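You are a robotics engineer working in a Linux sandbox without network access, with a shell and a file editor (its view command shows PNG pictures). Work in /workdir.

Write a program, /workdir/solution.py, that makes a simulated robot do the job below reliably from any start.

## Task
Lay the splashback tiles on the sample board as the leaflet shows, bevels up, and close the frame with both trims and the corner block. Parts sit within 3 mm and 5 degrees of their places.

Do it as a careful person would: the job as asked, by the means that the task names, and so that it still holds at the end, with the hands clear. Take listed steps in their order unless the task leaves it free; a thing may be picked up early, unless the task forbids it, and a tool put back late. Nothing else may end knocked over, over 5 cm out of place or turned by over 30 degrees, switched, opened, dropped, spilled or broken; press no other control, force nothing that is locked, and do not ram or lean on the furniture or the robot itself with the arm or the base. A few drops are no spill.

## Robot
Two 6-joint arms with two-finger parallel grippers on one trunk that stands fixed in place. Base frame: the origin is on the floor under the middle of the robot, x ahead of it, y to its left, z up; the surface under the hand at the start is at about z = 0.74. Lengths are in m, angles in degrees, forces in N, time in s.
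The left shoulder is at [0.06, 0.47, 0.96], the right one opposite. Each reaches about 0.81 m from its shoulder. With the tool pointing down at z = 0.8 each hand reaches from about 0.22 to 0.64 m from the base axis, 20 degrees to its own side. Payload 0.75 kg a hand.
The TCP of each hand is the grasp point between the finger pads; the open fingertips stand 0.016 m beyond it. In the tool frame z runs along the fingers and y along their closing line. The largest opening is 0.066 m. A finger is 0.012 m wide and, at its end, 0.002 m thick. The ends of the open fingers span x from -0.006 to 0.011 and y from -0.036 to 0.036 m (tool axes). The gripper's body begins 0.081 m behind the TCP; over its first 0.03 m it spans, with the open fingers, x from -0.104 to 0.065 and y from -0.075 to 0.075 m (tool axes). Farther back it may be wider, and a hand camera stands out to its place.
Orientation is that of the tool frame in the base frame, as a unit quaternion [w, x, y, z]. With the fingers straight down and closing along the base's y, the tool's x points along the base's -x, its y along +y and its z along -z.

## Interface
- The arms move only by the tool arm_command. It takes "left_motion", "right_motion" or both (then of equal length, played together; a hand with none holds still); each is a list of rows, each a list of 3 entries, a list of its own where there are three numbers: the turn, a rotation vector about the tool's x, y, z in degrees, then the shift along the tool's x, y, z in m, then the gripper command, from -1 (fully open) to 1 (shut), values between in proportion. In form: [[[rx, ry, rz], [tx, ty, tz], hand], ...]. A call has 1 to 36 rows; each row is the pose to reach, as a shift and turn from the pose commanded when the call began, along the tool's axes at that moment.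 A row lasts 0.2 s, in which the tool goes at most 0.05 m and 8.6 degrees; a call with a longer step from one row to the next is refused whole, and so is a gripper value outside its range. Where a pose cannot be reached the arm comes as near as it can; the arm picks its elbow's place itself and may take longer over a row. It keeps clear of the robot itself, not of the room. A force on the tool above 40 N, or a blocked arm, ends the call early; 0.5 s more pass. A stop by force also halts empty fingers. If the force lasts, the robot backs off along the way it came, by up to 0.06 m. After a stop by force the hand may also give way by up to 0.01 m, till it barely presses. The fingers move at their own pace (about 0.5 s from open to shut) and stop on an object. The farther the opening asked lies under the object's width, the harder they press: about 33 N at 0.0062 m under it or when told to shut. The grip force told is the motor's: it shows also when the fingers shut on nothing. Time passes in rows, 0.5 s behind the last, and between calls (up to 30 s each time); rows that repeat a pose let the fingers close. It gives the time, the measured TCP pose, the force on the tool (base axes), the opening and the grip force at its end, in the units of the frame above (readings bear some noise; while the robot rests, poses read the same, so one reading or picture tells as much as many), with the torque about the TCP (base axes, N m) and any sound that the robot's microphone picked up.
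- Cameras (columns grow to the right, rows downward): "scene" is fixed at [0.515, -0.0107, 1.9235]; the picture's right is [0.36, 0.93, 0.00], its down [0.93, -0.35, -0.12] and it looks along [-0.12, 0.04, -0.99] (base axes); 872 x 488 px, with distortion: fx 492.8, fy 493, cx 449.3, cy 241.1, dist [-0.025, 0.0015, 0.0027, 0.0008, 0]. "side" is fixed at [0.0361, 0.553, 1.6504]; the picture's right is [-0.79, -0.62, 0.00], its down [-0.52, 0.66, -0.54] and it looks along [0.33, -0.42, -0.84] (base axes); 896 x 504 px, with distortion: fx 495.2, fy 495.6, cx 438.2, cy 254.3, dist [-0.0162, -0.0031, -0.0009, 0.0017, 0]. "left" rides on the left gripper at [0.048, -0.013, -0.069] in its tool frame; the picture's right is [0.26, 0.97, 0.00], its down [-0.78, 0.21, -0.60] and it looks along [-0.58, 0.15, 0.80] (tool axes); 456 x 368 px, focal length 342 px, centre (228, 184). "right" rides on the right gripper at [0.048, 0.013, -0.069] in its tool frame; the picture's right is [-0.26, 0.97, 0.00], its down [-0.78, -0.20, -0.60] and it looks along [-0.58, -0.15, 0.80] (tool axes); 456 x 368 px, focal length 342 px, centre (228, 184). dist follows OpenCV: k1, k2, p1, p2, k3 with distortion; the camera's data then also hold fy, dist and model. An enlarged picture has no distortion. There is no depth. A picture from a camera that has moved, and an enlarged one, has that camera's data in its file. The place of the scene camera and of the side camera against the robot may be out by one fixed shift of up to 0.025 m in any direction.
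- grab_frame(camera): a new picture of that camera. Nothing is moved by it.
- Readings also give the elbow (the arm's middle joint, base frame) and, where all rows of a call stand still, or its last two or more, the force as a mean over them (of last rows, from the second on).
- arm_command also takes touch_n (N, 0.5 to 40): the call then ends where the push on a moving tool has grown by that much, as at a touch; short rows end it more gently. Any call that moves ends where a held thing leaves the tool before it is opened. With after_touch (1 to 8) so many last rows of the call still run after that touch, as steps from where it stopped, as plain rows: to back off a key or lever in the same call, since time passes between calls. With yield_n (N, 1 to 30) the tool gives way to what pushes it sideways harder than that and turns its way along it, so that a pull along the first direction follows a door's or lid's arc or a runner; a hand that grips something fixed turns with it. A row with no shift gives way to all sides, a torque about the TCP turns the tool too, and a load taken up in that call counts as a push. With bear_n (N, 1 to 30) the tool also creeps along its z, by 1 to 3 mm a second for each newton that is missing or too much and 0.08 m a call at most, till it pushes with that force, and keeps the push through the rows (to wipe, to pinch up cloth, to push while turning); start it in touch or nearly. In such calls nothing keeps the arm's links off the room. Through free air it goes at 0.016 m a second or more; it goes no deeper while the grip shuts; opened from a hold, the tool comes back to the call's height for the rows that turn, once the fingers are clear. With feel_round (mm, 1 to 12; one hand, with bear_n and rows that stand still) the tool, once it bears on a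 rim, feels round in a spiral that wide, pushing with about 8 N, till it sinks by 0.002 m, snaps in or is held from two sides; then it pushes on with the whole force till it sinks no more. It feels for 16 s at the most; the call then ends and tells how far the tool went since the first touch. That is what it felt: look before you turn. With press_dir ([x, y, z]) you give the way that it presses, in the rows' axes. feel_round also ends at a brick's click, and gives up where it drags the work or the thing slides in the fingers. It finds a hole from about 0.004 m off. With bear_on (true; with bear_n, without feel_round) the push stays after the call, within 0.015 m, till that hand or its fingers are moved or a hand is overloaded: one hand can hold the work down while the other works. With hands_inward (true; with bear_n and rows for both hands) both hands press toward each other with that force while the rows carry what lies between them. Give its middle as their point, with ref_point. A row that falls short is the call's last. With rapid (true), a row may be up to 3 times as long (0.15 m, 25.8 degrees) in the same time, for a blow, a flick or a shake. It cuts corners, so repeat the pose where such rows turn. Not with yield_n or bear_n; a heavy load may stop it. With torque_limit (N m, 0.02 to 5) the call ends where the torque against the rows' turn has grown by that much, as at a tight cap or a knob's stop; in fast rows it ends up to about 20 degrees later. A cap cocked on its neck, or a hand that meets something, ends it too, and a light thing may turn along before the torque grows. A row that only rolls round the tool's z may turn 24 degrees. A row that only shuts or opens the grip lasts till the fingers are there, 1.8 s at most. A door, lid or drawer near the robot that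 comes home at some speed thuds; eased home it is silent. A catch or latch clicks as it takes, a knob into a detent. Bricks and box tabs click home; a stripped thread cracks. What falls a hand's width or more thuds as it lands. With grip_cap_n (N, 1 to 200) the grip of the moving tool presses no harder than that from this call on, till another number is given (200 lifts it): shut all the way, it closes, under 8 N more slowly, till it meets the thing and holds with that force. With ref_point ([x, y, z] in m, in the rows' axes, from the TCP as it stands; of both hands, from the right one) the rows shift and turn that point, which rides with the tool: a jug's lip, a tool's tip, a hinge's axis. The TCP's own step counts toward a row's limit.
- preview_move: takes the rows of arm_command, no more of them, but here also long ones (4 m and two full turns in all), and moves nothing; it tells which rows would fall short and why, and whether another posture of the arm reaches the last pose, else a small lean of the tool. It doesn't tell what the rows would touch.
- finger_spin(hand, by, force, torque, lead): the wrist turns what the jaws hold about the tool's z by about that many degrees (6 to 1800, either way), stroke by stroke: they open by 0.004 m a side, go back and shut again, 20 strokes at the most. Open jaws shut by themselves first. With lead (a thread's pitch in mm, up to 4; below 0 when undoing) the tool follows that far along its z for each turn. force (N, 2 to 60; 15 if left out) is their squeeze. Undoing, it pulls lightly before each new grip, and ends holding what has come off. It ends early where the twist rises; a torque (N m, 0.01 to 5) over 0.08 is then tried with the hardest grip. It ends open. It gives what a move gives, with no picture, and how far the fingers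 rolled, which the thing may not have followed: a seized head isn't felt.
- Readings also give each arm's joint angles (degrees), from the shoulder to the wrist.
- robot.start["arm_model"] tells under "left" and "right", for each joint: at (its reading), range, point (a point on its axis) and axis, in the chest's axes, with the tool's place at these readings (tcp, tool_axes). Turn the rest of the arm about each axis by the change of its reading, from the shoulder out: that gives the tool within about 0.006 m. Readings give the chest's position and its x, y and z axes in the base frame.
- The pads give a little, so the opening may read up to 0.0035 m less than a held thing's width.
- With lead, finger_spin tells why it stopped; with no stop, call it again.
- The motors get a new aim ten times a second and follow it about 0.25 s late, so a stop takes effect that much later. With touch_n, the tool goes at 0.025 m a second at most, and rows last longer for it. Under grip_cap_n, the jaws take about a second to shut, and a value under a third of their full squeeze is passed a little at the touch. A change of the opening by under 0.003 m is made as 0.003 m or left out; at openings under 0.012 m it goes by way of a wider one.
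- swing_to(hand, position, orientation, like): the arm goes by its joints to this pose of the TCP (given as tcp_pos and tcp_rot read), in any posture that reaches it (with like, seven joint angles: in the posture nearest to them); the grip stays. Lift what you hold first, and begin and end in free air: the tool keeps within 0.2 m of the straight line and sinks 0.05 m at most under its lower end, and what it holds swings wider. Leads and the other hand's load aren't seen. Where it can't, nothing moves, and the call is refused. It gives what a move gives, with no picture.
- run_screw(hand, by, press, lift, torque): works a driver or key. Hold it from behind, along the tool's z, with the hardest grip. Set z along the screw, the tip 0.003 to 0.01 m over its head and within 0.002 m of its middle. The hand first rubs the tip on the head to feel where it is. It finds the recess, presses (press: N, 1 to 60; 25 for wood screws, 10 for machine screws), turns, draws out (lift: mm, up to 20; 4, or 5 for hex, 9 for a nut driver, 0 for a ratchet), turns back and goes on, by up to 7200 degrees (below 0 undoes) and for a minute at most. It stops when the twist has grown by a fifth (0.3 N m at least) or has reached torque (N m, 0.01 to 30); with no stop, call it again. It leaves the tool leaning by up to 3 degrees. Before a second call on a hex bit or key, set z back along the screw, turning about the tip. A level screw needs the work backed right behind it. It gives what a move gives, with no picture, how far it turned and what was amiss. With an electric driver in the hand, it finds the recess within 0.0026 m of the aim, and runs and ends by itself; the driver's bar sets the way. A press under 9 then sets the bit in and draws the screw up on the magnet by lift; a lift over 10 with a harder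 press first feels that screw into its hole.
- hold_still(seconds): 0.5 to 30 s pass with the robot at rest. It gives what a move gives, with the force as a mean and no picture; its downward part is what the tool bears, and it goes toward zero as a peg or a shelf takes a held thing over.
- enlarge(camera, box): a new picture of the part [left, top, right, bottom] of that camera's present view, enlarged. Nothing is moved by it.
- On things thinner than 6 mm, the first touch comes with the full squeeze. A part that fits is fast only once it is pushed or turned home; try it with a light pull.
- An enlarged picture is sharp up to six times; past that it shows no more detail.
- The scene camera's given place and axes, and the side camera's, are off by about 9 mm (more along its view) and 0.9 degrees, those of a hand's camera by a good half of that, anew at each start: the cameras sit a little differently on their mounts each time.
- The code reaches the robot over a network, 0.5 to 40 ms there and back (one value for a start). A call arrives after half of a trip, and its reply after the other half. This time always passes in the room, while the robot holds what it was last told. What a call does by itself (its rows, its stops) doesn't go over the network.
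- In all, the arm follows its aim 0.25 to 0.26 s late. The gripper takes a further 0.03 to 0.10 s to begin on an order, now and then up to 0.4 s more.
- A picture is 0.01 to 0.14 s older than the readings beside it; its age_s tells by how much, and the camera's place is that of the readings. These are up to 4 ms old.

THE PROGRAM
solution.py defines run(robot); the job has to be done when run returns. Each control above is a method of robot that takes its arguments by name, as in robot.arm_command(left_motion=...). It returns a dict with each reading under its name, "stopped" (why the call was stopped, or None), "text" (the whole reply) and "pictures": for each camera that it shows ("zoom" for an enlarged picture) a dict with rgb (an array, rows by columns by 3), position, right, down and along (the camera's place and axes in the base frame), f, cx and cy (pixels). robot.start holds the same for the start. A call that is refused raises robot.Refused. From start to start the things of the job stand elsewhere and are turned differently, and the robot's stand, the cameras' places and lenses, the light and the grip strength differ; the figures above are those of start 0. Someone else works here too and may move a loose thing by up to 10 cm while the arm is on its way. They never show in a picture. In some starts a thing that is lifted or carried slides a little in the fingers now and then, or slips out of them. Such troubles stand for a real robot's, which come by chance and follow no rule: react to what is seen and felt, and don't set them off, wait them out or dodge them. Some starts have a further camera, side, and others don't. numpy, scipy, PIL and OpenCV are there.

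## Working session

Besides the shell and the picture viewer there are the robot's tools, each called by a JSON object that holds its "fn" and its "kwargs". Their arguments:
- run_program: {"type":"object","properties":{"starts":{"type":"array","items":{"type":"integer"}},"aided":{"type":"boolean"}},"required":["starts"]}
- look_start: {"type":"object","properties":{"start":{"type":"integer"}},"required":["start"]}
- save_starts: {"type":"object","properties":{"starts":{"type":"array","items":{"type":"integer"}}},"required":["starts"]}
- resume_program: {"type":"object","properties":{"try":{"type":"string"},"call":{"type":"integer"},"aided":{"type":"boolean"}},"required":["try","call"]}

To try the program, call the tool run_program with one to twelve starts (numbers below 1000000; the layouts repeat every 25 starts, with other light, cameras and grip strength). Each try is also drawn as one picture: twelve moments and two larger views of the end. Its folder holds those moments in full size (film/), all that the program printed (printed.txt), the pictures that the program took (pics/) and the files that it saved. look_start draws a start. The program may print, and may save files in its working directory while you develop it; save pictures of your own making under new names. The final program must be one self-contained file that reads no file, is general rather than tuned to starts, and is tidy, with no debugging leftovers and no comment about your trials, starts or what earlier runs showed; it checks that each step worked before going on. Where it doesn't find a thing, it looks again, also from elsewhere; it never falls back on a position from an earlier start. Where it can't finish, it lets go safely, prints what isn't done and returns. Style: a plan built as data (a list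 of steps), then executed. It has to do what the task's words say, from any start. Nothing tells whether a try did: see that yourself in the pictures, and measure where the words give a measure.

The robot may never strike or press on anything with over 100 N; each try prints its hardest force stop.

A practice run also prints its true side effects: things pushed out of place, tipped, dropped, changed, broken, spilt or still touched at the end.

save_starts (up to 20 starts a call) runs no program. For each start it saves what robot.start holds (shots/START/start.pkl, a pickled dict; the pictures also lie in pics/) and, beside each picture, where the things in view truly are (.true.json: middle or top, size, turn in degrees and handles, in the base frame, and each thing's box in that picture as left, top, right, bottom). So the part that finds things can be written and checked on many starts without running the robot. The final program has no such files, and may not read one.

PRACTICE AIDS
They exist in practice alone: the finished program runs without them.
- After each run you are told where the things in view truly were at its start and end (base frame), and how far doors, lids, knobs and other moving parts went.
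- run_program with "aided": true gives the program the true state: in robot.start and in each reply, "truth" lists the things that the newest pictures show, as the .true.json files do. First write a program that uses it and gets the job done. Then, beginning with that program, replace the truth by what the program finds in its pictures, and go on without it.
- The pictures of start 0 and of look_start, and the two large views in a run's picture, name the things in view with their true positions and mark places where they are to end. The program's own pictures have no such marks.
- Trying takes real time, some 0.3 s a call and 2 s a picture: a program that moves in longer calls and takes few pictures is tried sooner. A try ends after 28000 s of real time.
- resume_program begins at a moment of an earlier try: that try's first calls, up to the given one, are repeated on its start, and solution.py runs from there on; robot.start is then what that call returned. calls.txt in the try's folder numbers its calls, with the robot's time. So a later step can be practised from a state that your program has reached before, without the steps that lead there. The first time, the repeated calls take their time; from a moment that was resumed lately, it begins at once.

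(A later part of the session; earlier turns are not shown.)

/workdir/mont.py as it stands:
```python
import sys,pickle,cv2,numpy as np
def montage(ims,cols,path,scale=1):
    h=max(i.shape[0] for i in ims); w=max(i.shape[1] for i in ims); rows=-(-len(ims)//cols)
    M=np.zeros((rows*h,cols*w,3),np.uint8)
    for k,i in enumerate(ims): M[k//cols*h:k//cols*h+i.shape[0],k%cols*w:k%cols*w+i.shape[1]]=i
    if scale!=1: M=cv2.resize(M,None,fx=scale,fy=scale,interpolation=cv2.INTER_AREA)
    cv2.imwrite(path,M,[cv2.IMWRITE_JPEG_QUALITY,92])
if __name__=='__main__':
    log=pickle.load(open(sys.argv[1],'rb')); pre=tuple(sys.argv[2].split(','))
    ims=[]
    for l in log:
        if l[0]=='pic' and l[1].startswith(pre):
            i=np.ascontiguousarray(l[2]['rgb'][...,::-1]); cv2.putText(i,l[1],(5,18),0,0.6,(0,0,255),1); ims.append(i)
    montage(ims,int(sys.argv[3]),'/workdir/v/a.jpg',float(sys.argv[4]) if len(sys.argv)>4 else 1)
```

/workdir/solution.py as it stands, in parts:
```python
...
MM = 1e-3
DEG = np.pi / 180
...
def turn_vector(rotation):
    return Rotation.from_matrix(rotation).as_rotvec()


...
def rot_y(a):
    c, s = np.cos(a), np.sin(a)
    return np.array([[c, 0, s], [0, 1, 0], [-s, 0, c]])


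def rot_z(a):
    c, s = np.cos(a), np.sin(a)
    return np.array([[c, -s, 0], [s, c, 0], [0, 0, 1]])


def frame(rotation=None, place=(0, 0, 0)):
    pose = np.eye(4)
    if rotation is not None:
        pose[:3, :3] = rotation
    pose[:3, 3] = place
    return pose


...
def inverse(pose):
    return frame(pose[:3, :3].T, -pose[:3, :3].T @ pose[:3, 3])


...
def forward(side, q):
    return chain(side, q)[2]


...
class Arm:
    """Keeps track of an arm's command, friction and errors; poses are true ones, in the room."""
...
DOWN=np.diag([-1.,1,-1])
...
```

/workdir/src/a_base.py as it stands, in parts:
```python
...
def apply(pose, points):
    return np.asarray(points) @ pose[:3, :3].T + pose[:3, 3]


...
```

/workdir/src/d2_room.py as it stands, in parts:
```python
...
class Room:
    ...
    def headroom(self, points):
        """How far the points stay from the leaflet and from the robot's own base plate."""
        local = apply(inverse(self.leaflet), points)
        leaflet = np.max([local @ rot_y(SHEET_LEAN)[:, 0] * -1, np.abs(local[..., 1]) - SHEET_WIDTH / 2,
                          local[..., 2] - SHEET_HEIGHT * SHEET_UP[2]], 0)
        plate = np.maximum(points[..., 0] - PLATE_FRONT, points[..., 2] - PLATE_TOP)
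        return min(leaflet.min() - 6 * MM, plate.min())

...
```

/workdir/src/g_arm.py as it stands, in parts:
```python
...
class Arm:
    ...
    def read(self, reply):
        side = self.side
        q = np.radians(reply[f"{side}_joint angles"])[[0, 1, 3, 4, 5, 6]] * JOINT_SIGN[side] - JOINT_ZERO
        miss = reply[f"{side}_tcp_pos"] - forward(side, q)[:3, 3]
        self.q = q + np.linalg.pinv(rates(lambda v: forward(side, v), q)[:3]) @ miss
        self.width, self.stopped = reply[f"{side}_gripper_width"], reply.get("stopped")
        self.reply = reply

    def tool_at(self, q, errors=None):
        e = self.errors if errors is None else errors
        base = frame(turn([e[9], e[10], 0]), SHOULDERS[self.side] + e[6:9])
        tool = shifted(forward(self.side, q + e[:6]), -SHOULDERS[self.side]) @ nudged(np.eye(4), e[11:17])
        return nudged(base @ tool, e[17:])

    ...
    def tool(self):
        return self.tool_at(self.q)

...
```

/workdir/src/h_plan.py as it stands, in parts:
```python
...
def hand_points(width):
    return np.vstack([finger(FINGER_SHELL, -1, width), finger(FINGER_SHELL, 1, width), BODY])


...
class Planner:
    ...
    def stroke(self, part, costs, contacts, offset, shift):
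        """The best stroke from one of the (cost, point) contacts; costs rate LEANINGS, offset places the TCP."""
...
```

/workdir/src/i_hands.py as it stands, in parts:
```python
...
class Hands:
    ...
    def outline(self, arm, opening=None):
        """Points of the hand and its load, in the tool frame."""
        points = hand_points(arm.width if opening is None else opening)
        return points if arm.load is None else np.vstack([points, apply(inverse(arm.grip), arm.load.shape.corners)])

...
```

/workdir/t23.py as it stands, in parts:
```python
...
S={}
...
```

```bash
cd /workdir && cat src/i_hands.py src/j_job.py; cat t23.py devlib.py
```

```text
# ---------------------------------------------------------------- what the hands do

NEARBY = spread(0.8, 0.01, 0.01, 0.8)
HELD = np.array([6 * MM, 1.5 * MM, 3 * MM, 1 * DEG, 4 * DEG, 1.5 * DEG])
ASKEW = spread(6, 5, 6, 5)
# Spin against the arm's heading, and tilt, of the views by which an arm learns its errors.
CALIBRATION = np.array([(0, 10), (70, 6), (140, -22), (-30, 25), (-85, 12)]) * DEG
PIN_SEARCH = np.array([(0, 0), (0, 0), (1.3, 0), (0, 1.3), (-1.3, 0), (0, -1.3), (0, 0)]) * MM


def park_joints(side):
    sign = np.sign(SHOULDERS[side][1])
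    return joints_for(side, frame(rot_z(-sign * 90 * DEG) @ DOWN, (0.08, 0.2 * sign, 1.02)))


def level_miss(pose, goal, points):
    """How far, seen from above, the worst of these points lies from where the goal would have it."""
    return np.linalg.norm((apply(pose, points) - apply(goal, points))[:, :2], axis=1).max()


class Hands:
    """Moves one arm at a time while the other waits out of the scene camera's view."""

    def __init__(self, robot, room):
        self.robot, self.room = robot, room
        self.arms = [Arm(robot, side) for side in SHOULDERS]
        self.planner = Planner(room, self.arms)

    def outline(self, arm, opening=None):
        """Points of the hand and its load, in the tool frame."""
        points = hand_points(arm.width if opening is None else opening)
        return points if arm.load is None else np.vstack([points, apply(inverse(arm.grip), arm.load.shape.corners)])

    def hoisted(self, pose, points):
        return shifted(pose, UP * max(self.room.ceiling - apply(pose, points)[:, 2].min(), 0))

    def travel(self, arm, pose, opening=None):
        """Rises clear of all things and goes to the pose, or to above it where it lies lower."""
        for other in self.arms:
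            if other is not arm:
                self.park(other)
        arm.busy, points = True, np.vstack([self.outline(arm), self.outline(arm, opening)])
        start = self.hoisted(arm.tool, points)
        rise = arm.line(arm.tool, start, 0.08) if start[2, 3] > arm.tool[2, 3] + 6 * MM else []
        if rise and opening not in (None, arm.opening):
            arm.follow(rise)
            rise = []
        goal = arm.joints_at(self.hoisted(pose, points))
        arm.follow(rise + self.planner.route(arm, arm.joints_at(start), goal, points), opening)

    def park(self, arm):
        if arm.busy:
            arm.busy = False
            if arm.calibrated:
                self.travel(arm, arm.tool_at(park_joints(arm.side)), OPEN)
            arm.swing(park_joints(arm.side))
            arm.busy = False

    def picture(self, arm):
        return View(self.robot.grab_frame(camera=arm.side)["pictures"][arm.side])

    def look(self, arm, part=None, guesses=(), rough=False):
        """Corrects the arm's errors from its camera; finds the part from the best (pose, doubt) guess."""
        view = self.picture(arm)
        hide_fingers(view, arm.mount, arm.width)
        expected = camera, covariance, _ = arm.expected_camera(view)
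        start = align_roughly(view, camera, self.room.things) if rough else camera
        self.room.mask(view, start)
        results = []
        for pose, doubt in guesses or [(None, None)]:
            others = [Thing(t.kind, t.pose) for t in self.room.things if t is not part]
            twins = [Thing(part.kind, pose)] if part else []
            doubts = {**dict.fromkeys(others[1:], NEARBY), **dict.fromkeys(twins, doubt)}
            found = fit([view], camera, covariance, others + twins, doubts,
                        (20, 12, 8, 4, 2, 2) if rough else (14, 8, 4, 2, 2), start)
            if all(map(found.confirms, twins)):
                results.append((found, others, twins))
                if found.share(*twins) > 0.8:
                    break
        if not results:
            raise Trouble(f"the {part.kind} is not where it should be")
        found, others, twins = max(results, key=lambda result: sum(result[0].matched[t].sum() for t in result[2]))
        present = [thing for thing in others if not found.refutes(thing)]
        if found.share(*present, *twins) < 0.6:
            return False
        self.room.stale |= len(present) < len(others)
        arm.learn(expected, found)
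        if part:
            part.pose = arm.tool @ arm.mount @ inverse(found.camera) @ twins[0].pose if part is arm.load \
                else twins[0].pose
        return True

    def inspect(self, arm, part, rotation, *earlier):
        """Finds a lying part from close by, starting from its pose and from any earlier ones."""
        self.travel(arm, self.planner.lookout(arm, rotation, part.place), OPEN)
        steps = [flat(x * MM, y * MM, 0) for x, y in ((6, 0), (-6, 0), (0, 6), (0, -6))]
        guesses = [(pose, LYING) for pose in (part.pose, *earlier, *(part.pose @ step for step in steps))]
        guesses.insert(1 if self.room.rests(part) else 0, (part.pose, ASKEW))
        if not self.look(arm, part, guesses):
            raise Trouble(f"the {arm.side} camera does not show what it should")

    def calibrate(self, arm):
        """Finds the camera's place on the hand, then the arm's errors from views of known things."""
        shoulder, board = SHOULDERS[arm.side], self.room.board.pose
        corner = apply(board, np.clip(apply(inverse(board), shoulder), (-0.17, -0.27, 0), (-0.03, -0.03, 0)))
        sights = sorted((p.place for p in self.room.parts), key=lambda p: np.linalg.norm(p - (corner + shoulder) / 2))
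        fitting = learnt = 0
        for (spin, tilt), sight in zip(itertools.cycle(CALIBRATION), [corner] * 2 + sights[:2] + [corner] + sights):
            rotation = rot_z(np.arctan2(*(sight - shoulder)[1::-1]) + spin) @ rot_y(-tilt) @ DOWN
            self.travel(arm, self.planner.lookout(arm, rotation, sight, 0.12 if learnt else 0.2), OPEN)
            if fitting < 0.7:
                shots = []
                for opening in (OPEN / 2, OPEN):
                    arm.set_fingers(opening)
                    shots.append((self.picture(arm), arm.width))
                arm.mount, fitting = fit_mount(shots, camera_mount(arm.side))
            learnt += fitting >= 0.7 and self.look(arm, rough=True)
            if learnt == len(CALIBRATION):
                arm.calibrated = True
                return
        raise Trouble(f"the {arm.side} arm cannot be calibrated")

    def check_load(self, arm):
        if not -5 * MM < arm.width - arm.load.shape.size[1] < 2 * MM:
            raise Trouble(f"the {arm.load.kind} is not held")

    def take(self, arm, part, grip):
        width, tool = part.shape.size[1], part.pose @ grip
        self.travel(arm, tool, width + GRASP_ROOM)
        arm.settle(shifted(tool, UP * (arm.tool - tool)[2, 3]), lambda pose: level_miss(pose, tool, [TIP]) < 2.5 * MM)
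        arm.glide(tool)
        arm.settle(tool, lambda pose: abs(pose - tool)[2, 3] < 1.2 * MM, 2)
        if (arm.tool - tool)[2, 3] > 3 * MM:
            raise Trouble(f"the fingers do not get down round the {part.kind}")
        arm.set_fingers(width - 9 * MM)
        miss = (part.place - (arm.tool @ inverse(grip))[:3, 3]) @ arm.tool[:3, :3]
        arm.load, arm.grip = part, grip @ frame(None, -miss * (1, 0, 1))
        self.check_load(arm)

    def look_at_load(self, arm):
        """Finds how the load lies in the fingers; a trim's holes are out of the hand camera's sight."""
        part, held = arm.load, arm.tool @ inverse(arm.grip)
        self.check_load(arm)
        self.look(arm, part, [(held @ flat(slide * MM, 0, 0), HELD) for slide in (0, -6, 6, -12, 12)])
        if len(part.shape.holes) > 1:
            elbow, wrist, _ = chain(arm.side, arm.q + arm.errors[:6])
            forearm = [p + arm.errors[6:9] + c for p in (elbow, wrist) for c in lattice(*[(-0.05, 0.05, 2)] * 3)]
            self.room.refine(part, [apply(arm.tool, hand_points(arm.width)), np.array(forearm)])
        arm.grip = inverse(part.pose) @ arm.tool

    def put(self, arm, spots):
        """Lets the load down on one of the spots, and goes only where it feels nothing in between."""
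        part = arm.load

        def choose():
            _, spot, pose = self.planner.hold(arm, part, arm.grip, spots)
            if spot is None:
                raise Trouble(f"the {part.kind} cannot be set down as it is held")
            return spot, pose

        self.travel(arm, choose()[1] @ arm.grip)
        self.look_at_load(arm)
        for offset in PIN_SEARCH:
            spot, pose = choose()
            if level_miss(part.pose, pose, part.shape.corners) > 0.02:
                self.travel(arm, pose @ arm.grip)
                self.look_at_load(arm)
            hover = shifted(pose, np.r_[offset * spot.pinned, 15.5 * MM])
            marks = [(x, 0, 0) for x in part.shape.holes] or part.shape.corners
            arm.glide(hover @ arm.grip)
            if spot.pinned:
                self.look_at_load(arm)
            arm.settle(hover @ arm.grip, lambda tool: level_miss(tool @ inverse(arm.grip), hover, marks)
                       < (0.7 if spot.pinned else 1.5) * MM, 6)
            height = (arm.tool @ inverse(arm.grip) - pose)[2, 3]
            arm.glide(shifted(arm.tool, -UP * (height + (2 * MM if not spot.pinned else -PIN_RELEASE))), 0.03, free=False)
            part.pose = arm.tool @ inverse(arm.grip)
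            if spot.pinned:
                self.look_at_load(arm)
            if apply(part.pose, marks)[:, 2].max() - pose[2, 3] < (9 if spot.pinned else 4.5) * MM:
                arm.set_fingers(part.shape.size[1] + RELEASE_ROOM)
                arm.load, part.pose = None, pose if spot.pinned else flat(*part.place[:2], pose[2, 3], yaw_of(part.pose))
                return self.inspect(arm, part, arm.tool[:3, :3])
            self.travel(arm, arm.tool)
            self.look_at_load(arm)
        raise Trouble(f"the {part.kind} does not go down")

    def carry(self, plan):
        arm, part, planned = plan.arm, plan.part, plan.pose
        part.pose = planned
        self.inspect(arm, part, (part.pose @ plan.grip)[:3, :3])
        if level_miss(part.pose, planned, part.shape.corners) < 4 * MM:
            self.take(arm, part, plan.grip)
            self.put(arm, plan.spots)

    def push(self, tile, stroke, ahead, expected):
        """Pushes a tile by its side, stopping short at first because the joints move in jerks."""
        arm, start, end = stroke.arm, stroke.start, shifted(stroke.start, stroke.shift)
        self.travel(arm, start, 0.0)
        arm.settle(shifted(start, UP * (arm.tool - start)[2, 3]), lambda pose: level_miss(pose, start, [TIP]) < 2 * MM)
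        arm.glide(start)
        arm.settle(start, lambda pose: np.linalg.norm(apply(pose, TIP) - apply(start, TIP)) < 1.5 * MM, 2)
        if (arm.tool - start)[2, 3] > 3.5 * MM:
            raise Trouble(f"the fingers do not get down beside the {tile.kind}")
        arm.glide(shifted(end, -ahead * 0.8 * MM), 0.025, free=False)
        arm.settle(end, lambda pose: (apply(end, TIP) - apply(pose, TIP)) @ ahead < 0.35 * MM, 3)
        arm.glide(shifted(arm.tool, UP * 0.03 - ahead * 3 * MM), 0.08)
        earlier, tile.pose = tile.pose, expected
        self.inspect(arm, tile, start[:3, :3], between(earlier, expected, 0.5), earlier)

    def bear_on(self, stroke):
        """Presses the shut fingertips on a part's top, and draws them along if the stroke says so."""
        arm, start = stroke.arm, stroke.start
        self.travel(arm, start, 0.0)
        arm.settle(shifted(start, UP * (arm.tool - start)[2, 3]), lambda pose: level_miss(pose, start, [TIP]) < 2 * MM)
        arm.glide(shifted(start, UP * 2 * MM))
        pressed, end = shifted(start, stroke.shift * UP), shifted(start, stroke.shift)
        arm.follow(arm.line(arm.tool, pressed, 0.04) + arm.line(pressed, end, 0.035), free=False)
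        height = (arm.tool - start)[2, 3]
        arm.glide(shifted(arm.tool, UP * 0.03), 0.05)
        return height


# ---------------------------------------------------------------- the plan

PITCH = 49.5 * MM
# Tiles are aimed a little toward the fixed trims, which leaves the loose trims room.
SNUG = np.array([1.2, 0.7]) * MM


@dataclass(frozen=True)
class Slot:
    """A part's place in the board's frame."""
    kind: str
    x: float
    y: float
    yaw: float
    where: str

    def __str__(self):
        return f"the {self.kind} {self.where}"


@dataclass(frozen=True)
class Step:
    action: str
    slots: tuple = ()
    aside: float = 0.0


def tile_row(number, *kinds):
    """The slots of a row, from left to right; rows count from the far trim."""
    slots, left = [], 3 * PITCH - SPAN / 2
    for kind in kinds:
        length = PITCH if kind == "half tile" else 2 * PITCH
        slots.append(Slot(kind, (2.5 - number) * PITCH - DEPTH / 2, left - length / 2, 90 * DEG,
                          f"in row {number}, place {len(slots) + 1}"))
        left -= length
    return tuple(slots)


ROWS = (tile_row(1, "black tile", "black tile", "black tile"),
        tile_row(2, "half tile", "grey tile", "grey tile", "half tile"),
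        tile_row(3, "black tile", "green tile", "black tile"),
        tile_row(4, "half tile", "grey tile", "grey tile", "half tile"))
FRAME = (Slot("corner block", NEAR_LINE, RIGHT_LINE, 0.0, "on the corner pin"),
         Slot("long trim", NEAR_LINE, -SPAN / 2, 90 * DEG, "on the near pins"),
         Slot("short trim", -DEPTH / 2, RIGHT_LINE, 0.0, "on the right pins"))
SLOTS = sum(ROWS, ()) + FRAME

# The pins leave no room to bring the last row's right half tile in last: it goes in early and a
# little aside, and the check of the row pushes it home.
PLAN = [Step("prepare"),
        *(step for row in ROWS[:3] for step in (*(Step("lay", (slot,)) for slot in row), Step("check", row))),
        Step("lay", ROWS[3][:1]),
        Step("lay", ROWS[3][3:], aside=-3.7 * MM),
        Step("lay", ROWS[3][1:2]),
        Step("lay", ROWS[3][2:3]),
        Step("check", sum(ROWS, ())),
        *(Step("pin", (slot,)) for slot in FRAME),
        Step("check", SLOTS)]


# ---------------------------------------------------------------- doing it

class Job:
    """Each action works from what the room is known to hold, so it can be begun again after trouble."""

    def __init__(self, robot):
        self.room = Room(robot)
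        self.hands = Hands(robot, self.room)
        self.planner = self.hands.planner

    def place(self, slot, offset=(0, 0)):
        return self.room.board.pose @ flat(slot.x + offset[0], slot.y + offset[1], SLAB, slot.yaw)

    def misfit(self, part, pose):
        """How far each corner lies from where this pose would have it, in the board's axes."""
        pose = min((pose @ turned for turned in part.shape.turns), key=lambda p: -p[:3, 0] @ part.pose[:3, 0])
        return (apply(part.pose, part.shape.corners) - apply(pose, part.shape.corners)) @ self.room.board.pose[:3, :3]

    def fills(self, part, slot, tolerance):
        misfit = self.misfit(part, self.place(slot))
        return part.kind == slot.kind and np.linalg.norm(misfit.mean(0)) < tolerance and np.abs(misfit).max() < 7 * MM

    def unfinished(self, slots):
        return [slot for slot in slots if not any(self.fills(part, slot, 3 * MM) for part in self.room.parts)]

    def survey(self):
        for arm in self.hands.arms:
            self.hands.park(arm)
        self.room.survey()

    def candidates(self, slot):
        """The parts that are free to go into the slot, the nearest first."""
        def free():
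            return [part for part in self.room.parts if part.kind == slot.kind
                    and not any(self.fills(part, other, 6 * MM) for other in SLOTS if other != slot)]

        if self.room.stale or not free():
            self.survey()
        if not free():
            raise Trouble(f"no {slot.kind} is seen")
        parts = sorted(free(), key=lambda part: np.linalg.norm(part.place - self.place(slot)[:3, 3]))
        return parts[:1] if self.room.support(parts[0].place) > TABLE_Z else parts

    def fetch(self, parts, spots):
        """Carries one of the parts on its way, or drags one to where it can be taken."""
        carry = self.planner.carry(parts, spots)
        if carry:
            return self.hands.carry(carry)
        strokes = {part: self.planner.drag(part) for part in parts}
        stroke = cheapest(filter(None, strokes.values()))
        if stroke is None:
            raise Trouble(f"no {parts[0].kind} can be reached")
        part = next(part for part in parts if strokes[part] is stroke)
        self.hands.inspect(stroke.arm, part, stroke.start[:3, :3])
        self.hands.bear_on(self.planner.drag(part) or stroke)
        self.room.stale = True

    def prepare(self, step):
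        self.survey()
        for arm in self.hands.arms[::-1]:
            if not arm.calibrated:
                self.hands.calibrate(arm)

    def lay(self, step):
        """Brings a tile near its slot and pushes it home; tells whether anything had to be moved."""
        slot, = step.slots
        goal, nudges = self.place(slot, SNUG + (0, step.aside)), 0
        for moves in range(20):
            tile, *_ = tiles = self.candidates(slot)
            misfit = self.misfit(tile, goal) / MM
            off = np.abs(misfit.mean(0)[:2])
            near = np.abs(misfit).max() < 4.5 and self.room.rests(tile)
            if near and (nudges == 4 or (misfit[:, :2] > (-1.6, -1.1)).all() and misfit[:, 1].max() < 1.7):
                return moves > 0
            push = self.planner.push(tile, goal, 0.4 * MM * nudges) if off.min() < 15 and off.max() < 115 else None
            if push:
                self.hands.push(tile, *push)
                nudges += near
            elif near:
                return moves > 0
            else:
                self.fetch(tiles, self.planner.staging(tile, goal))
        raise Trouble(f"{slot} does not go home")

    def pin(self, step):
        """Sets a trim or the block on its pins and presses it down."""
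        slot, = step.slots
        goal = self.place(slot)
        for moves in range(10):
            part, = self.candidates(slot)
            misfit = self.misfit(part, goal)
            if np.abs(misfit[:, :2]).max() > 2.5 * MM or misfit[:, 2].max() > 10 * MM:
                self.fetch([part], [Spot(0, goal, pinned=True)])
            elif moves or misfit[:, 2].max() > 1.5 * MM:
                for hole in part.shape.holes:
                    stroke = self.planner.press(part, [(1 - share, share * hole) for share in (0.85, 0.6, 0.3, 0)], 0)
                    if stroke is None:
                        raise Trouble(f"{slot} cannot be pressed")
                    self.hands.bear_on(stroke)
                self.hands.inspect(stroke.arm, part, stroke.start[:3, :3])
                if self.fills(part, slot, 2 * MM):
                    return True
            else:
                return False
        raise Trouble(f"{slot} does not go down")

    def check(self, step):
        """Looks at these slots from above and puts right what is amiss."""
        for _ in range(3):
            self.survey()
            if not any([(self.pin if slot in FRAME else self.lay)(Step("", (slot,))) for slot in step.slots]):
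                break

    def let_go(self):
        """Sets down whatever is still held, on a free place if it can, and takes the hands away."""
        for arm in self.hands.arms:
            if arm.busy and arm.calibrated:
                try:
                    self.hands.travel(arm, arm.tool)
                    arm.swing(arm.aim)
                    if arm.load:
                        self.hands.check_load(arm)
                        self.hands.put(arm, list(itertools.islice(self.planner.free_spots(arm.load), 60)))
                except Trouble as trouble:
                    print(f"While letting go: {trouble}.")
                arm.load = None
            self.hands.park(arm)
        self.room.stale = True

    def do(self, step):
        """Does a step, beginning it again from a new look after trouble; tells whether that worked."""
        for _ in range(6):
            try:
                getattr(self, step.action)(step)
                return True
            except Trouble as trouble:
                print(f"Trouble: {trouble}.")
                self.let_go()
        return False


def run(robot):
    job = Job(robot)
    all(job.do(step) for step in PLAN)
    job.let_go()
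    left = job.unfinished(SLOTS) if job.room.board else SLOTS
    print("Not done: " + "; ".join(map(str, left)) + "." if left else "All tiles are laid and the frame is closed.")
from devlib import *
import sys,time
rng=np.random.default_rng(0)
V=len(sys.argv)>1 and sys.argv[1]=='v'
class Fake:
    def __init__(s,n): s.start=pickle.load(open(f'shots/{n}/start.pkl','rb'))
S={}
def note(k,v=1): S[k]=S.get(k,0)+v
def follow(self,path,opening=None,free=True):
    path=np.array(path); note('calls'); note('rows',len(path))
    over=np.maximum(JOINT_LOW-path,path-JOINT_HIGH).max(0)/DEG
    if over.max()>1.0: S.setdefault('over',[]).append((int(over.argmax()),round(over.max(),1)))
    if opening is not None: self.opening=opening; self.width=opening
    if J.room.leaflet is not None:
        h=min(J.room.headroom(apply(self.tool_at(q),J.hands.outline(self))) for q in path); S['head']=min(S.get('head',9),round(h*1e3))if 'head' in S else round(h*1e3)
    self.q=np.clip(path[-1],JOINT_LOW-DEG,JOINT_HIGH+0.6*DEG); self.aim=self.q
Arm.follow=follow; Arm.settle=lambda *a,**k:None
def fingers(self,o): self.opening=o; self.width=o+9*MM if self.load is None and o<self.width else o; note('calls')
Arm.set_fingers=fingers
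def swing(self,q): self.q=self.aim=q; note('calls')
Arm.swing=swing
def look(self,arm,part=None,guesses=(),rough=False):
    note('looks')
    if part:
        part.pose=guesses[0][0]
        c=arm.tool@arm.mount; l=apply(inverse(c),part.place); px=342*l[:2]/l[2]
        if part is not arm.load and (abs(px[0])>170 or abs(px[1])>150): S.setdefault('offview',[]).append((part.kind,px.round().tolist()))
    return True
Hands.look=look; Room.refine=lambda *a:None; Hands.picture=lambda *a:None
fit_mount=lambda shots,m:(m,1.0)
import devlib; devlib.fit_mount=fit_mount
def survey(self): self.stale=False; note('surveys')
Room.survey=survey
_carry,_push,_bear,_put=Hands.carry,Hands.push,Hands.bear_on,Hands.put
def tiltof(R): return round(np.degrees(np.arccos(min(1,-R[2,2]))))
def carry(self,plan):
    note('relay' if len(plan.spots)==1 and not plan.spots[0].pinned else 'carry'); p0=plan.part.place.copy(); _carry(self,plan)
    if not plan.spots[0].pinned: plan.part.pose=plan.part.pose@flat(*rng.normal(0,0.7*MM,2),0,rng.normal(0,0.5*DEG))
    S['maxcost']=max(S.get('maxcost',0),round(plan.cost,1))
    if V: print('  carry',plan.arm.side,plan.part.kind,(p0[:2]*1e3).round(),'->',(apply(inverse(J.room.board.pose),plan.part.place)[:2]*1e3).round(1),'cost %.1f'%plan.cost,'tilt',tiltof(plan.grip),'off',round(apply(plan.grip,TIP)[0]*1e3))
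def push(self,tile,stroke,ahead,expected):
    note('push'); _push(self,tile,stroke,ahead,expected); tile.pose=tile.pose@flat(*rng.normal(0,0.3*MM,2),0,rng.normal(0,0.2*DEG))
    S['pushcost']=max(S.get('pushcost',0),round(stroke.cost,1))
    if V: print('    push',stroke.arm.side,(stroke.shift[:2]*1e3).round(1),'cost %.1f'%stroke.cost,'tilt',tiltof(stroke.start),'lean %.2f flat %.2f'%(stroke.start[:3,2]@ahead,stroke.start[:3,0]@ahead))
def bear(self,stroke):
    r=_bear(self,stroke)
    if np.abs(stroke.shift[:2]).max()>0:
        note('drag'); p=min(J.room.parts,key=lambda t:t.shape.solids[0].depth(apply(inverse(t.pose),apply(stroke.start,TIP)))*-1); p.pose=shifted(p.pose,stroke.shift*(.8,.8,0))
        if V: print('  drag',p.kind,p.place[:2].round(3),stroke.shift.round(3),tiltof(stroke.start))
    return r
Hands.carry,Hands.push,Hands.bear_on=carry,push,bear
for s in [int(a) for a in sys.argv[1+V:]] or range(25):
    S.clear(); J=Job(Fake(s)); leaf,th=pickle.load(open(f'v/room{s}.pkl','rb')); th=[Thing(*t) for t in th]
    if s==16: th[-1].pose=flat(0.4,-0.55,TABLE_Z)
    R=J.room; R.leaflet,R.board,R.parts=leaf,th[0],th[1:]; R.front=min(apply(t.pose,t.shape.corners)[:,0].min() for t in th)
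    t0=time.time(); ok=all(J.do(st) for st in PLAN); J.let_go()
    print(s,R.board.place[:2].round(2),ok,len(J.unfinished(SLOTS)),'t %.0f'%(time.time()-t0),S,flush=True)
import glob,pickle,json,os
for _f in sorted(glob.glob('/workdir/src/*.py')): exec(compile(open(_f).read(),_f,'exec'))
np.set_printoptions(precision=2,suppress=True,linewidth=170)
from mont import montage
def overlay(view,camera,things,reach=3,scale=1):
    im=np.ascontiguousarray(view.rgb[...,::-1]).astype(np.uint8)
    im[view.clear==0]=im[view.clear==0]//2+np.uint8([60,0,60])
    im=cv2.resize(im,None,fx=scale,fy=scale,interpolation=cv2.INTER_CUBIC)
    e=find_edges(view,camera,things,reach)
    if len(e.owner)==0: return im
    poses=np.array([t.pose for t in things]); P=np.einsum('nij,nj->ni',poses[e.owner,:3,:3],e.local)+poses[e.owner,:3,3]
    px=view.project(camera,P); miss=((px-e.pixel)*e.normal).sum(1)
    for p,m,w in zip(px,miss,e.weight):
        c=(0,255,0) if (w>0.15 and abs(m)<1.2) else (0,0,255)
        cv2.circle(im,tuple(np.int32(np.round(((p+0.5)*scale-0.5)*16)).tolist()),14,c,-1,cv2.LINE_AA,4)
    return im
def truth(s):
    th={}
    for f in glob.glob(f'/workdir/shots/{s%25}/pics/*.true.json'):
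        for t in json.load(open(f))['things']: th[(t['name'],tuple(t['centre']))]=t
    return list(th.values())
```

```bash
cd /workdir && (timeout 570 python3 t23.py 0 1 2 3 4 5 6 7 9 10 11 12 > v/sim_a.txt 2>&1 &) ; timeout 570 python3 t23.py 13 14 15 16 17 18 19 20 21 22 23 24 > v/sim_b.txt 2>&1; cat v/sim_a.txt v/sim_b.txt | cut -c1-400
```

```text
0 [0.61 0.1 ] True 0 t 13 {'calls': 371, 'surveys': 7, 'rows': 2583, 'head': -28, 'looks': 94, 'carry': 17, 'maxcost': np.float64(3.6), 'push': 18, 'pushcost': np.float64(1.3), 'relay': 2}
1 [0.61 0.1 ] True 0 t 16 {'calls': 399, 'surveys': 9, 'rows': 2741, 'head': 20, 'looks': 98, 'carry': 17, 'maxcost': np.float64(4.3), 'push': 20, 'pushcost': np.float64(1.3), 'relay': 2, 'drag': 2}
2 [ 0.61 -0.  ] True 0 t 17 {'calls': 400, 'surveys': 8, 'rows': 2742, 'head': 7, 'looks': 102, 'carry': 17, 'maxcost': np.float64(2.7), 'push': 16, 'pushcost': np.float64(1.4), 'relay': 5, 'drag': 1}
3 [0.66 0.1 ] True 0 t 28 {'calls': 446, 'surveys': 9, 'rows': 3193, 'head': 23, 'looks': 109, 'carry': 17, 'maxcost': np.float64(4.6), 'push': 22, 'pushcost': np.float64(2.3), 'relay': 5, 'drag': 2}
4 [ 0.61 -0.  ] True 0 t 16 {'calls': 394, 'surveys': 7, 'rows': 2723, 'head': 12, 'looks': 100, 'carry': 17, 'maxcost': np.float64(4.9), 'push': 18, 'pushcost': np.float64(1.3), 'relay': 4}
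5 [0.56 0.1 ] True 0 t 13 {'calls': 352, 'surveys': 7, 'rows': 2514, 'head': -67, 'looks': 90, 'carry': 17, 'maxcost': np.float64(5.2), 'push': 17, 'pushcost': np.float64(1.5), 'relay': 1}
6 [0.66 0.15] True 0 t 21 {'calls': 462, 'surveys': 12, 'rows': 3256, 'head': 33, 'looks': 109, 'carry': 17, 'maxcost': np.float64(5.8), 'push': 25, 'pushcost': np.float64(1.5), 'relay': 3, 'drag': 5}
7 [0.66 0.2 ] True 0 t 13 {'calls': 384, 'surveys': 7, 'rows': 2648, 'head': 23, 'looks': 95, 'carry': 17, 'maxcost': np.float64(4.3), 'push': 22, 'pushcost': np.float64(1.3), 'relay': 1}
9 [0.66 0.15] True 0 t 24 {'calls': 418, 'surveys': 7, 'rows': 2824, 'head': 21, 'looks': 103, 'carry': 17, 'maxcost': np.float64(4.8), 'push': 24, 'pushcost': np.float64(1.3), 'relay': 3}
10 [0.66 0.15] True 0 t 23 {'calls': 465, 'surveys': 13, 'rows': 3288, 'head': 25, 'looks': 109, 'carry': 17, 'maxcost': np.float64(4.8), 'push': 24, 'pushcost': np.float64(1.3), 'relay': 3, 'drag': 6}
Trouble: there is no place to look from.
Trouble: there is no place to look from.
Trouble: there is no place to look from.
Trouble: there is no place to look from.
Trouble: there is no place to look from.
Trouble: there is no place to look from.
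11 [0.61 0.1 ] False 12 t 8 {'calls': 140, 'surveys': 7, 'rows': 1042, 'head': 14, 'looks': 36, 'carry': 11, 'maxcost': np.float64(3.5), 'push': 8, 'pushcost': np.float64(0.7), 'relay': 1}
Trouble: there is no place to look from.
Trouble: there is no place to look from.
Trouble: there is no place to look from.
Trouble: there is no place to look from.
Trouble: there is no place to look from.
Trouble: there is no place to look from.
12 [0.51 0.2 ] False 17 t 0 {'calls': 32, 'surveys': 6, 'rows': 174, 'head': 60, 'looks': 12}
13 [0.57 0.25] True 0 t 14 {'calls': 349, 'surveys': 7, 'rows': 2451, 'head': -42, 'looks': 91, 'carry': 17, 'maxcost': np.float64(3.1), 'push': 15, 'pushcost': np.float64(1.4), 'relay': 2}
14 [0.57 0.2 ] True 0 t 13 {'calls': 341, 'surveys': 7, 'rows': 2443, 'head': -34, 'looks': 88, 'carry': 17, 'maxcost': np.float64(6.9), 'push': 15, 'pushcost': np.float64(1.8), 'relay': 1}
15 [0.62 0.1 ] True 0 t 18 {'calls': 404, 'surveys': 9, 'rows': 2788, 'head': 18, 'looks': 99, 'carry': 17, 'maxcost': np.float64(4.3), 'push': 21, 'pushcost': np.float64(1.6), 'relay': 2, 'drag': 2}
16 [0.62 0.  ] True 0 t 21 {'calls': 425, 'surveys': 11, 'rows': 2964, 'head': 8, 'looks': 105, 'carry': 17, 'maxcost': np.float64(3.1), 'push': 16, 'pushcost': np.float64(1.6), 'relay': 5, 'drag': 4}
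17 [0.57 0.1 ] True 0 t 13 {'calls': 360, 'surveys': 7, 'rows': 2494, 'head': -17, 'looks': 91, 'carry': 17, 'maxcost': np.float64(3.8), 'push': 18, 'pushcost': np.float64(1.6), 'relay': 1}
18 [0.57 0.15] True 0 t 22 {'calls': 351, 'surveys': 7, 'rows': 2428, 'head': 4, 'looks': 90, 'carry': 17, 'maxcost': np.float64(3.7), 'push': 17, 'pushcost': np.float64(1.5), 'relay': 1}
19 [0.62 0.1 ] True 0 t 22 {'calls': 404, 'surveys': 9, 'rows': 2815, 'head': 7, 'looks': 99, 'carry': 17, 'maxcost': np.float64(4.3), 'push': 21, 'pushcost': np.float64(1.5), 'relay': 2, 'drag': 2}
Trouble: the long trim on the near pins does not go down.
Trouble: the long trim on the near pins does not go down.
Trouble: the long trim on the near pins does not go down.
Trouble: the long trim on the near pins does not go down.
Trouble: the long trim on the near pins does not go down.
Trouble: the long trim on the near pins does not go down.
20 [0.57 0.35] False 2 t 30 {'calls': 808, 'surveys': 66, 'rows': 7374, 'head': -47, 'looks': 140, 'carry': 15, 'maxcost': np.float64(5.7), 'push': 15, 'pushcost': np.float64(1.9), 'relay': 2, 'drag': 61}
Trouble: there is no place to look from.
Trouble: there is no place to look from.
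Trouble: there is no place to look from.
Trouble: there is no place to look from.
Trouble: there is no place to look from.
Trouble: there is no place to look from.
21 [0.66 0.15] False 1 t 29 {'calls': 422, 'surveys': 14, 'rows': 2977, 'head': 23, 'looks': 100, 'carry': 22, 'maxcost': np.float64(4.8), 'push': 24, 'pushcost': np.float64(1.3), 'relay': 3, 'drag': 3}
22 [0.61 0.1 ] True 0 t 16 {'calls': 398, 'surveys': 9, 'rows': 2718, 'head': 22, 'looks': 98, 'carry': 17, 'maxcost': np.float64(4.7), 'push': 20, 'pushcost': np.float64(1.5), 'relay': 2, 'drag': 2}
Trouble: there is no place to look from.
Trouble: there is no place to look from.
Trouble: there is no place to look from.
Trouble: there is no place to look from.
Trouble: there is no place to look from.
Trouble: there is no place to look from.
23 [0.57 0.1 ] False 17 t 0 {'calls': 47, 'surveys': 6, 'rows': 398, 'head': 2, 'looks': 23}
24 [0.57 0.1 ] True 0 t 15 {'calls': 355, 'surveys': 8, 'rows': 2470, 'head': 4, 'looks': 90, 'carry': 17, 'maxcost': np.float64(3.5), 'push': 16, 'pushcost': np.float64(1.5), 'relay': 1, 'drag': 1}
```

View /workdir/start0/pics/000_scene.png

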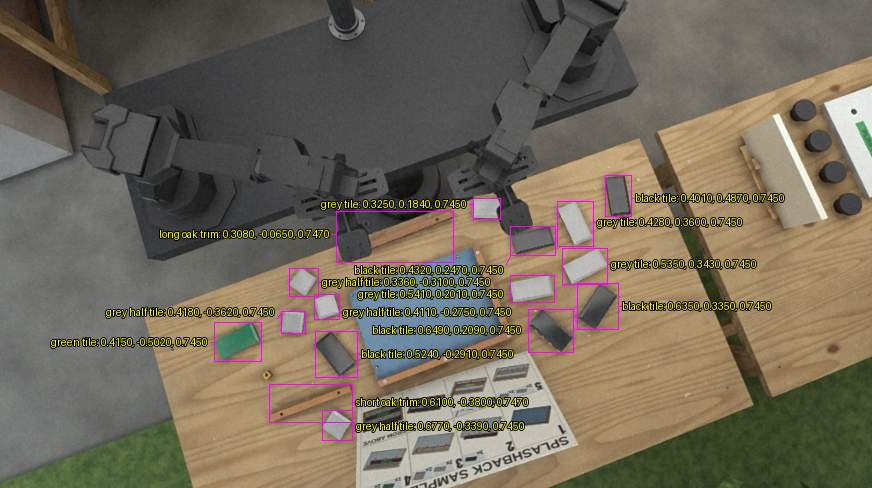

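```bash
cd /workdir && python3 - <<'E'
import re
s=open('t23.py').read()
s=s.replace("""S['head']=min(S.get('head',9),round(h*1e3))if 'head' in S else round(h*1e3)""","""S['head']=min(S.get('head',999),round(h*1e3))
        if h<2*MM and V:
            import traceback
            q=min(path,key=lambda q:J.room.headroom(apply(self.tool_at(q),J.hands.outline(self)))); P=apply(self.tool_at(q),J.hands.outline(self)); p=min(P,key=lambda p:J.room.headroom(p[None]))
            print('   !! head',round(h*1e3),self.side,[f.name for f in traceback.extract_stack()[-6:-1]],'load',self.load and self.load.kind,'pt',p.round(3),'from',self.tool[:3,3].round(3),'to',self.tool_at(path[-1])[:3,3].round(3),'ends',[round(1e3*J.room.headroom(apply(self.tool_at(q),J.hands.outline(self)))) for q in (self.q,path[-1])])""")
s=s.replace("S['maxcost']=max(S.get('maxcost',0),round(plan.cost,1))","S['maxcost']=max(S.get('maxcost',0),round(float(plan.cost),1))").replace("round(stroke.cost,1))","round(float(stroke.cost),1))")
open('t23.py','w').write(s)
E
(python3 t23.py v 0 5 13 > v/sim_a.txt &); python3 t23.py v 14 17 20 > v/sim_b.txt; sleep 3; grep -h -B1 '!!' v/sim_a.txt v/sim_b.txt | cut -c1-260 | head -60; grep -n 'drag' v/sim_b.txt | head -12
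```

```text
    push left [18.1  3.2] cost 0.3 tilt 25 lean 0.36 flat 0.05
   !! head -28 right ['fetch', 'carry', 'carry', 'inspect', 'travel'] load None pt [ 0.13 -0.15  0.82] from [ 0.08 -0.2   1.02] to [0.3  0.13 0.8 ] ends [159, 8]
--
    push right [  2.2 -12.7] cost 0.2 tilt 25 lean 0.42 flat 0.00
   !! head -41 left ['fetch', 'carry', 'carry', 'inspect', 'travel'] load None pt [0.1  0.36 0.8 ] from [0.08 0.2  1.02] to [0.28 0.2  0.81] ends [159, 18]
--
  carry right corner block [ 469. -312.] -> [-207.  -305.8] cost 0.1 tilt 0 off 0
   !! head -29 left ['fetch', 'carry', 'carry', 'inspect', 'travel'] load None pt [0.16 0.23 0.82] from [0.08 0.2  1.02] to [ 0.28 -0.06  0.81] ends [159, 17]
--
5 [0.56 0.1 ] True 0 t 15 {'calls': 356, 'surveys': 7, 'rows': 2509, 'head': -41, 'looks': 90, 'carry': 17, 'maxcost': 5.0, 'push': 17, 'pushcost': 1.5, 'relay': 1}
   !! head -29 right ['<genexpr>', 'do', 'prepare', 'calibrate', 'travel'] load None pt [ 0.16 -0.33  0.82] from [ 0.21 -0.3   0.86] to [ 0.24 -0.2   0.84] ends [9, 6]
--
    push right [17.9  2.6] cost 0.5 tilt 33 lean 0.47 flat 0.07
   !! head -42 right ['fetch', 'carry', 'carry', 'take', 'travel'] load None pt [ 0.15 -0.32  0.8 ] from [ 0.28 -0.17  0.81] to [ 0.31 -0.16  0.8 ] ends [9, 26]
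--
  carry right half tile [ 382. -400.] -> [-290.3 -310.7] cost 0.9 tilt 0 off 0
   !! head -40 right ['carry', 'inspect', 'travel', 'park', 'travel'] load None pt [ 0.14 -0.28  0.81] from [ 0.26 -0.06  0.81] to [ 0.08 -0.2   1.02] ends [29, 159]
   !! head -6 left ['fetch', 'carry', 'carry', 'inspect', 'travel'] load None pt [0.1  0.45 0.84] from [0.08 0.2  1.02] to [ 0.26 -0.06  0.81] ends [159, 29]
--
    push right [0.4 8. ] cost 1.4 tilt 25 lean 0.42 flat -0.45
   !! head -37 right ['fetch', 'carry', 'carry', 'inspect', 'travel'] load None pt [ 0.12 -0.45  0.81] from [ 0.08 -0.2   1.02] to [ 0.26 -0.29  0.81] ends [159, 26]
--
   !! head -24 right ['<genexpr>', 'do', 'prepare', 'calibrate', 'travel'] load None pt [ 0.17 -0.32  0.82] from [ 0.32 -0.3   0.86] to [ 0.25 -0.22  0.84] ends [48, 14]
--
    push right [21.2  1.6] cost 0.2 tilt 25 lean 0.42 flat 0.01
   !! head -33 left ['fetch', 'carry', 'carry', 'inspect', 'travel'] load None pt [0.15 0.14 0.81] from [0.08 0.2  1.02] to [ 0.31 -0.12  0.8 ] ends [159, 10]
--
  carry right corner block [ 383. -605.] -> [-207.  -305.8] cost 0.1 tilt 0 off 0
   !! head -34 left ['fetch', 'carry', 'carry', 'inspect', 'travel'] load None pt [0.03 0.36 0.81] from [0.08 0.2  1.02] to [0.28 0.09 0.81] ends [159, 6]
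--
14 [0.57 0.2 ] True 0 t 16 {'calls': 341, 'surveys': 7, 'rows': 2446, 'head': -34, 'looks': 88, 'carry': 17, 'maxcost': 6.7, 'push': 15, 'pushcost': 1.4, 'relay': 1}
   !! head -17 right ['<genexpr>', 'do', 'prepare', 'calibrate', 'travel'] load None pt [ 0.18 -0.37  0.82] from [ 0.27 -0.29  0.86] to [ 0.25 -0.41  0.84] ends [43, 10]
   !! head 1 left ['<genexpr>', 'do', 'prepare', 'calibrate', 'travel'] load None pt [0.2  0.39 0.84] from [0.29 0.25 0.86] to [0.25 0.4  0.84] ends [34, 1]
--
17 [0.57 0.1 ] True 0 t 15 {'calls': 354, 'surveys': 7, 'rows': 2462, 'head': -17, 'looks': 90, 'carry': 17, 'maxcost': 3.8, 'push': 17, 'pushcost': 1.7, 'relay': 1}
   !! head -8 left ['<genexpr>', 'do', 'prepare', 'calibrate', 'travel'] load None pt [0.19 0.49 0.84] from [0.25 0.48 0.86] to [0.31 0.48 0.84] ends [12, 23]
--
    push left [ 2.1 18.7] cost 0.2 tilt 25 lean 0.41 flat -0.02
   !! head 0 right ['carry', 'carry', 'put', 'inspect', 'travel'] load None pt [0.2  0.07 0.84] from [0.38 0.08 0.79] to [0.35 0.08 0.84] ends [14, 12]
--
  drag grey tile [0.28 0.5 ] [ 0.    0.06 -0.01] 15
   !! head 1 left ['fetch', 'carry', 'carry', 'take', 'glide'] load None pt [0.2  0.45 0.83] from [0.28 0.47 0.79] to [0.28 0.47 0.76] ends [5, 1]
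--
  carry right corner block [ 395. -455.] -> [-207.  -305.8] cost 0.3 tilt 12 off 0
   !! head -47 left ['do', 'pin', 'fetch', 'inspect', 'travel'] load None pt [0.15 0.4  0.8 ] from [0.08 0.2  1.02] to [0.28 0.25 0.81] ends [159, 40]
  drag long trim [0.26 0.28] [-0.01  0.05 -0.01] 15
   !! head -38 left ['pin', 'candidates', 'survey', 'park', 'travel'] load None pt [0.14 0.39 0.81] from [0.26 0.29 0.8 ] to [0.08 0.2  1.02] ends [13, 159]
   !! head -38 left ['do', 'pin', 'fetch', 'inspect', 'travel'] load None pt [0.15 0.4  0.81] from [0.08 0.2  1.02] to [0.28 0.29 0.81] ends [159, 31]
  drag long trim [0.27 0.32] [ 0.01  0.05 -0.01] 15
   !! head -38 left ['pin', 'candidates', 'survey', 'park', 'travel'] load None pt [0.15 0.39 0.81] from [0.27 0.33 0.8 ] to [0.08 0.2  1.02] ends [29, 159]
   !! head 0 left ['do', 'pin', 'fetch', 'bear', 'bear_on'] load None pt [0.2  0.32 0.84] from [0.27 0.32 0.77] to [0.25 0.37 0.75] ends [17, 0]
  drag long trim [0.25 0.36] [-0.02  0.05 -0.01] 15
   !! head -37 left ['pin', 'candidates', 'survey', 'park', 'travel'] load None pt [0.15 0.39 0.81] from [0.25 0.37 0.8 ] to [0.08 0.2  1.02] ends [4, 159]
   !! head 0 left ['do', 'pin', 'fetch', 'bear', 'bear_on'] load None pt [0.2  0.38 0.84] from [0.25 0.36 0.77] to [0.25 0.41 0.75] ends [16, 0]
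  drag long trim [0.25 0.41] [-0.    0.06 -0.01] 15
   !! head 0 left ['do', 'pin', 'fetch', 'bear', 'bear_on'] load None pt [0.2  0.42 0.84] from [0.25 0.41 0.77] to [0.27 0.46 0.75] ends [8, 8]
--
  drag long trim [0.27 0.49] [ 0.01  0.06 -0.01] 15
   !! head 0 left ['do', 'pin', 'fetch', 'bear', 'bear_on'] load None pt [0.2  0.47 0.84] from [0.27 0.49 0.77] to [0.25 0.44 0.75] ends [17, 0]
  drag long trim [0.25 0.45] [-0.02 -0.05 -0.01] 15
106:  drag grey tile [0.28 0.5 ] [ 0.    0.06 -0.01] 15
113:  drag long trim [0.26 0.28] [-0.01  0.05 -0.01] 15
116:  drag long trim [0.27 0.32] [ 0.01  0.05 -0.01] 15
119:  drag long trim [0.25 0.36] [-0.02  0.05 -0.01] 15
122:  drag long trim [0.25 0.41] [-0.    0.06 -0.01] 15
124:  drag long trim [0.26 0.45] [ 0.02  0.05 -0.01] 15
125:  drag long trim [0.27 0.49] [ 0.01  0.06 -0.01] 15
127:  drag long trim [0.25 0.45] [-0.02 -0.05 -0.01] 15
129:  drag long trim [0.26 0.49] [ 0.01  0.06 -0.01] 15
131:  drag long trim [0.26 0.45] [ 0.01 -0.06 -0.01] 15
133:  drag long trim [0.27 0.49] [ 0.01  0.06 -0.01] 15
135:  drag long trim [0.27 0.45] [ 0.01 -0.06 -0.01] 15
```

```bash
cd /workdir && cat > x4.py <<'E'


def run(robot):
    for side in ("left",):
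        arm = Arm(robot, side)
        for name, spin, tilt, y in (("cam in", 0, 0, 0.1), ("cam out", 180, 0, 0.1), ("side", -90, 0, 0.1), ("side", -90, 0, 0.28), ("side", 90, 0, 0.28), ("diag", -45, 0, 0.0), ("side", -90, 0, -0.05), ("cam in", 0, 0, 0.47)):
            R = rot_z(spin * DEG) @ rot_y(-tilt * DEG) @ DOWN
            origin = inverse(forward(side, arm.aim))
            xs = np.arange(0.36, 0.19, -0.005)
            poses = [frame(R, (0.36, y, 0.9))] + [frame(R, (x, y, 0.75)) for x in xs]
            rows = [[np.degrees(turn_vector(m[:3, :3])).tolist(), m[:3, 3].tolist(), 0] for m in (origin @ p for p in poses)]
            try:
                r = robot.preview_move(**{f"{side}_motion": rows})
                print(name, spin, y, r["text"][:600].replace("\n", " | "))
            except robot.Refused as e:
                print("refused", e)
            print("  model: first bad x", [round(p[0, 3], 3) for p in poses[1:] if np.maximum(apply(p, hand_points(0.033))[:, 0] - PLATE_FRONT, apply(p, hand_points(0.033))[:, 2] - PLATE_TOP).min() < 0][:1])
E
cat src/*.py x4.py > solution.py
```

```text
(no output)
```

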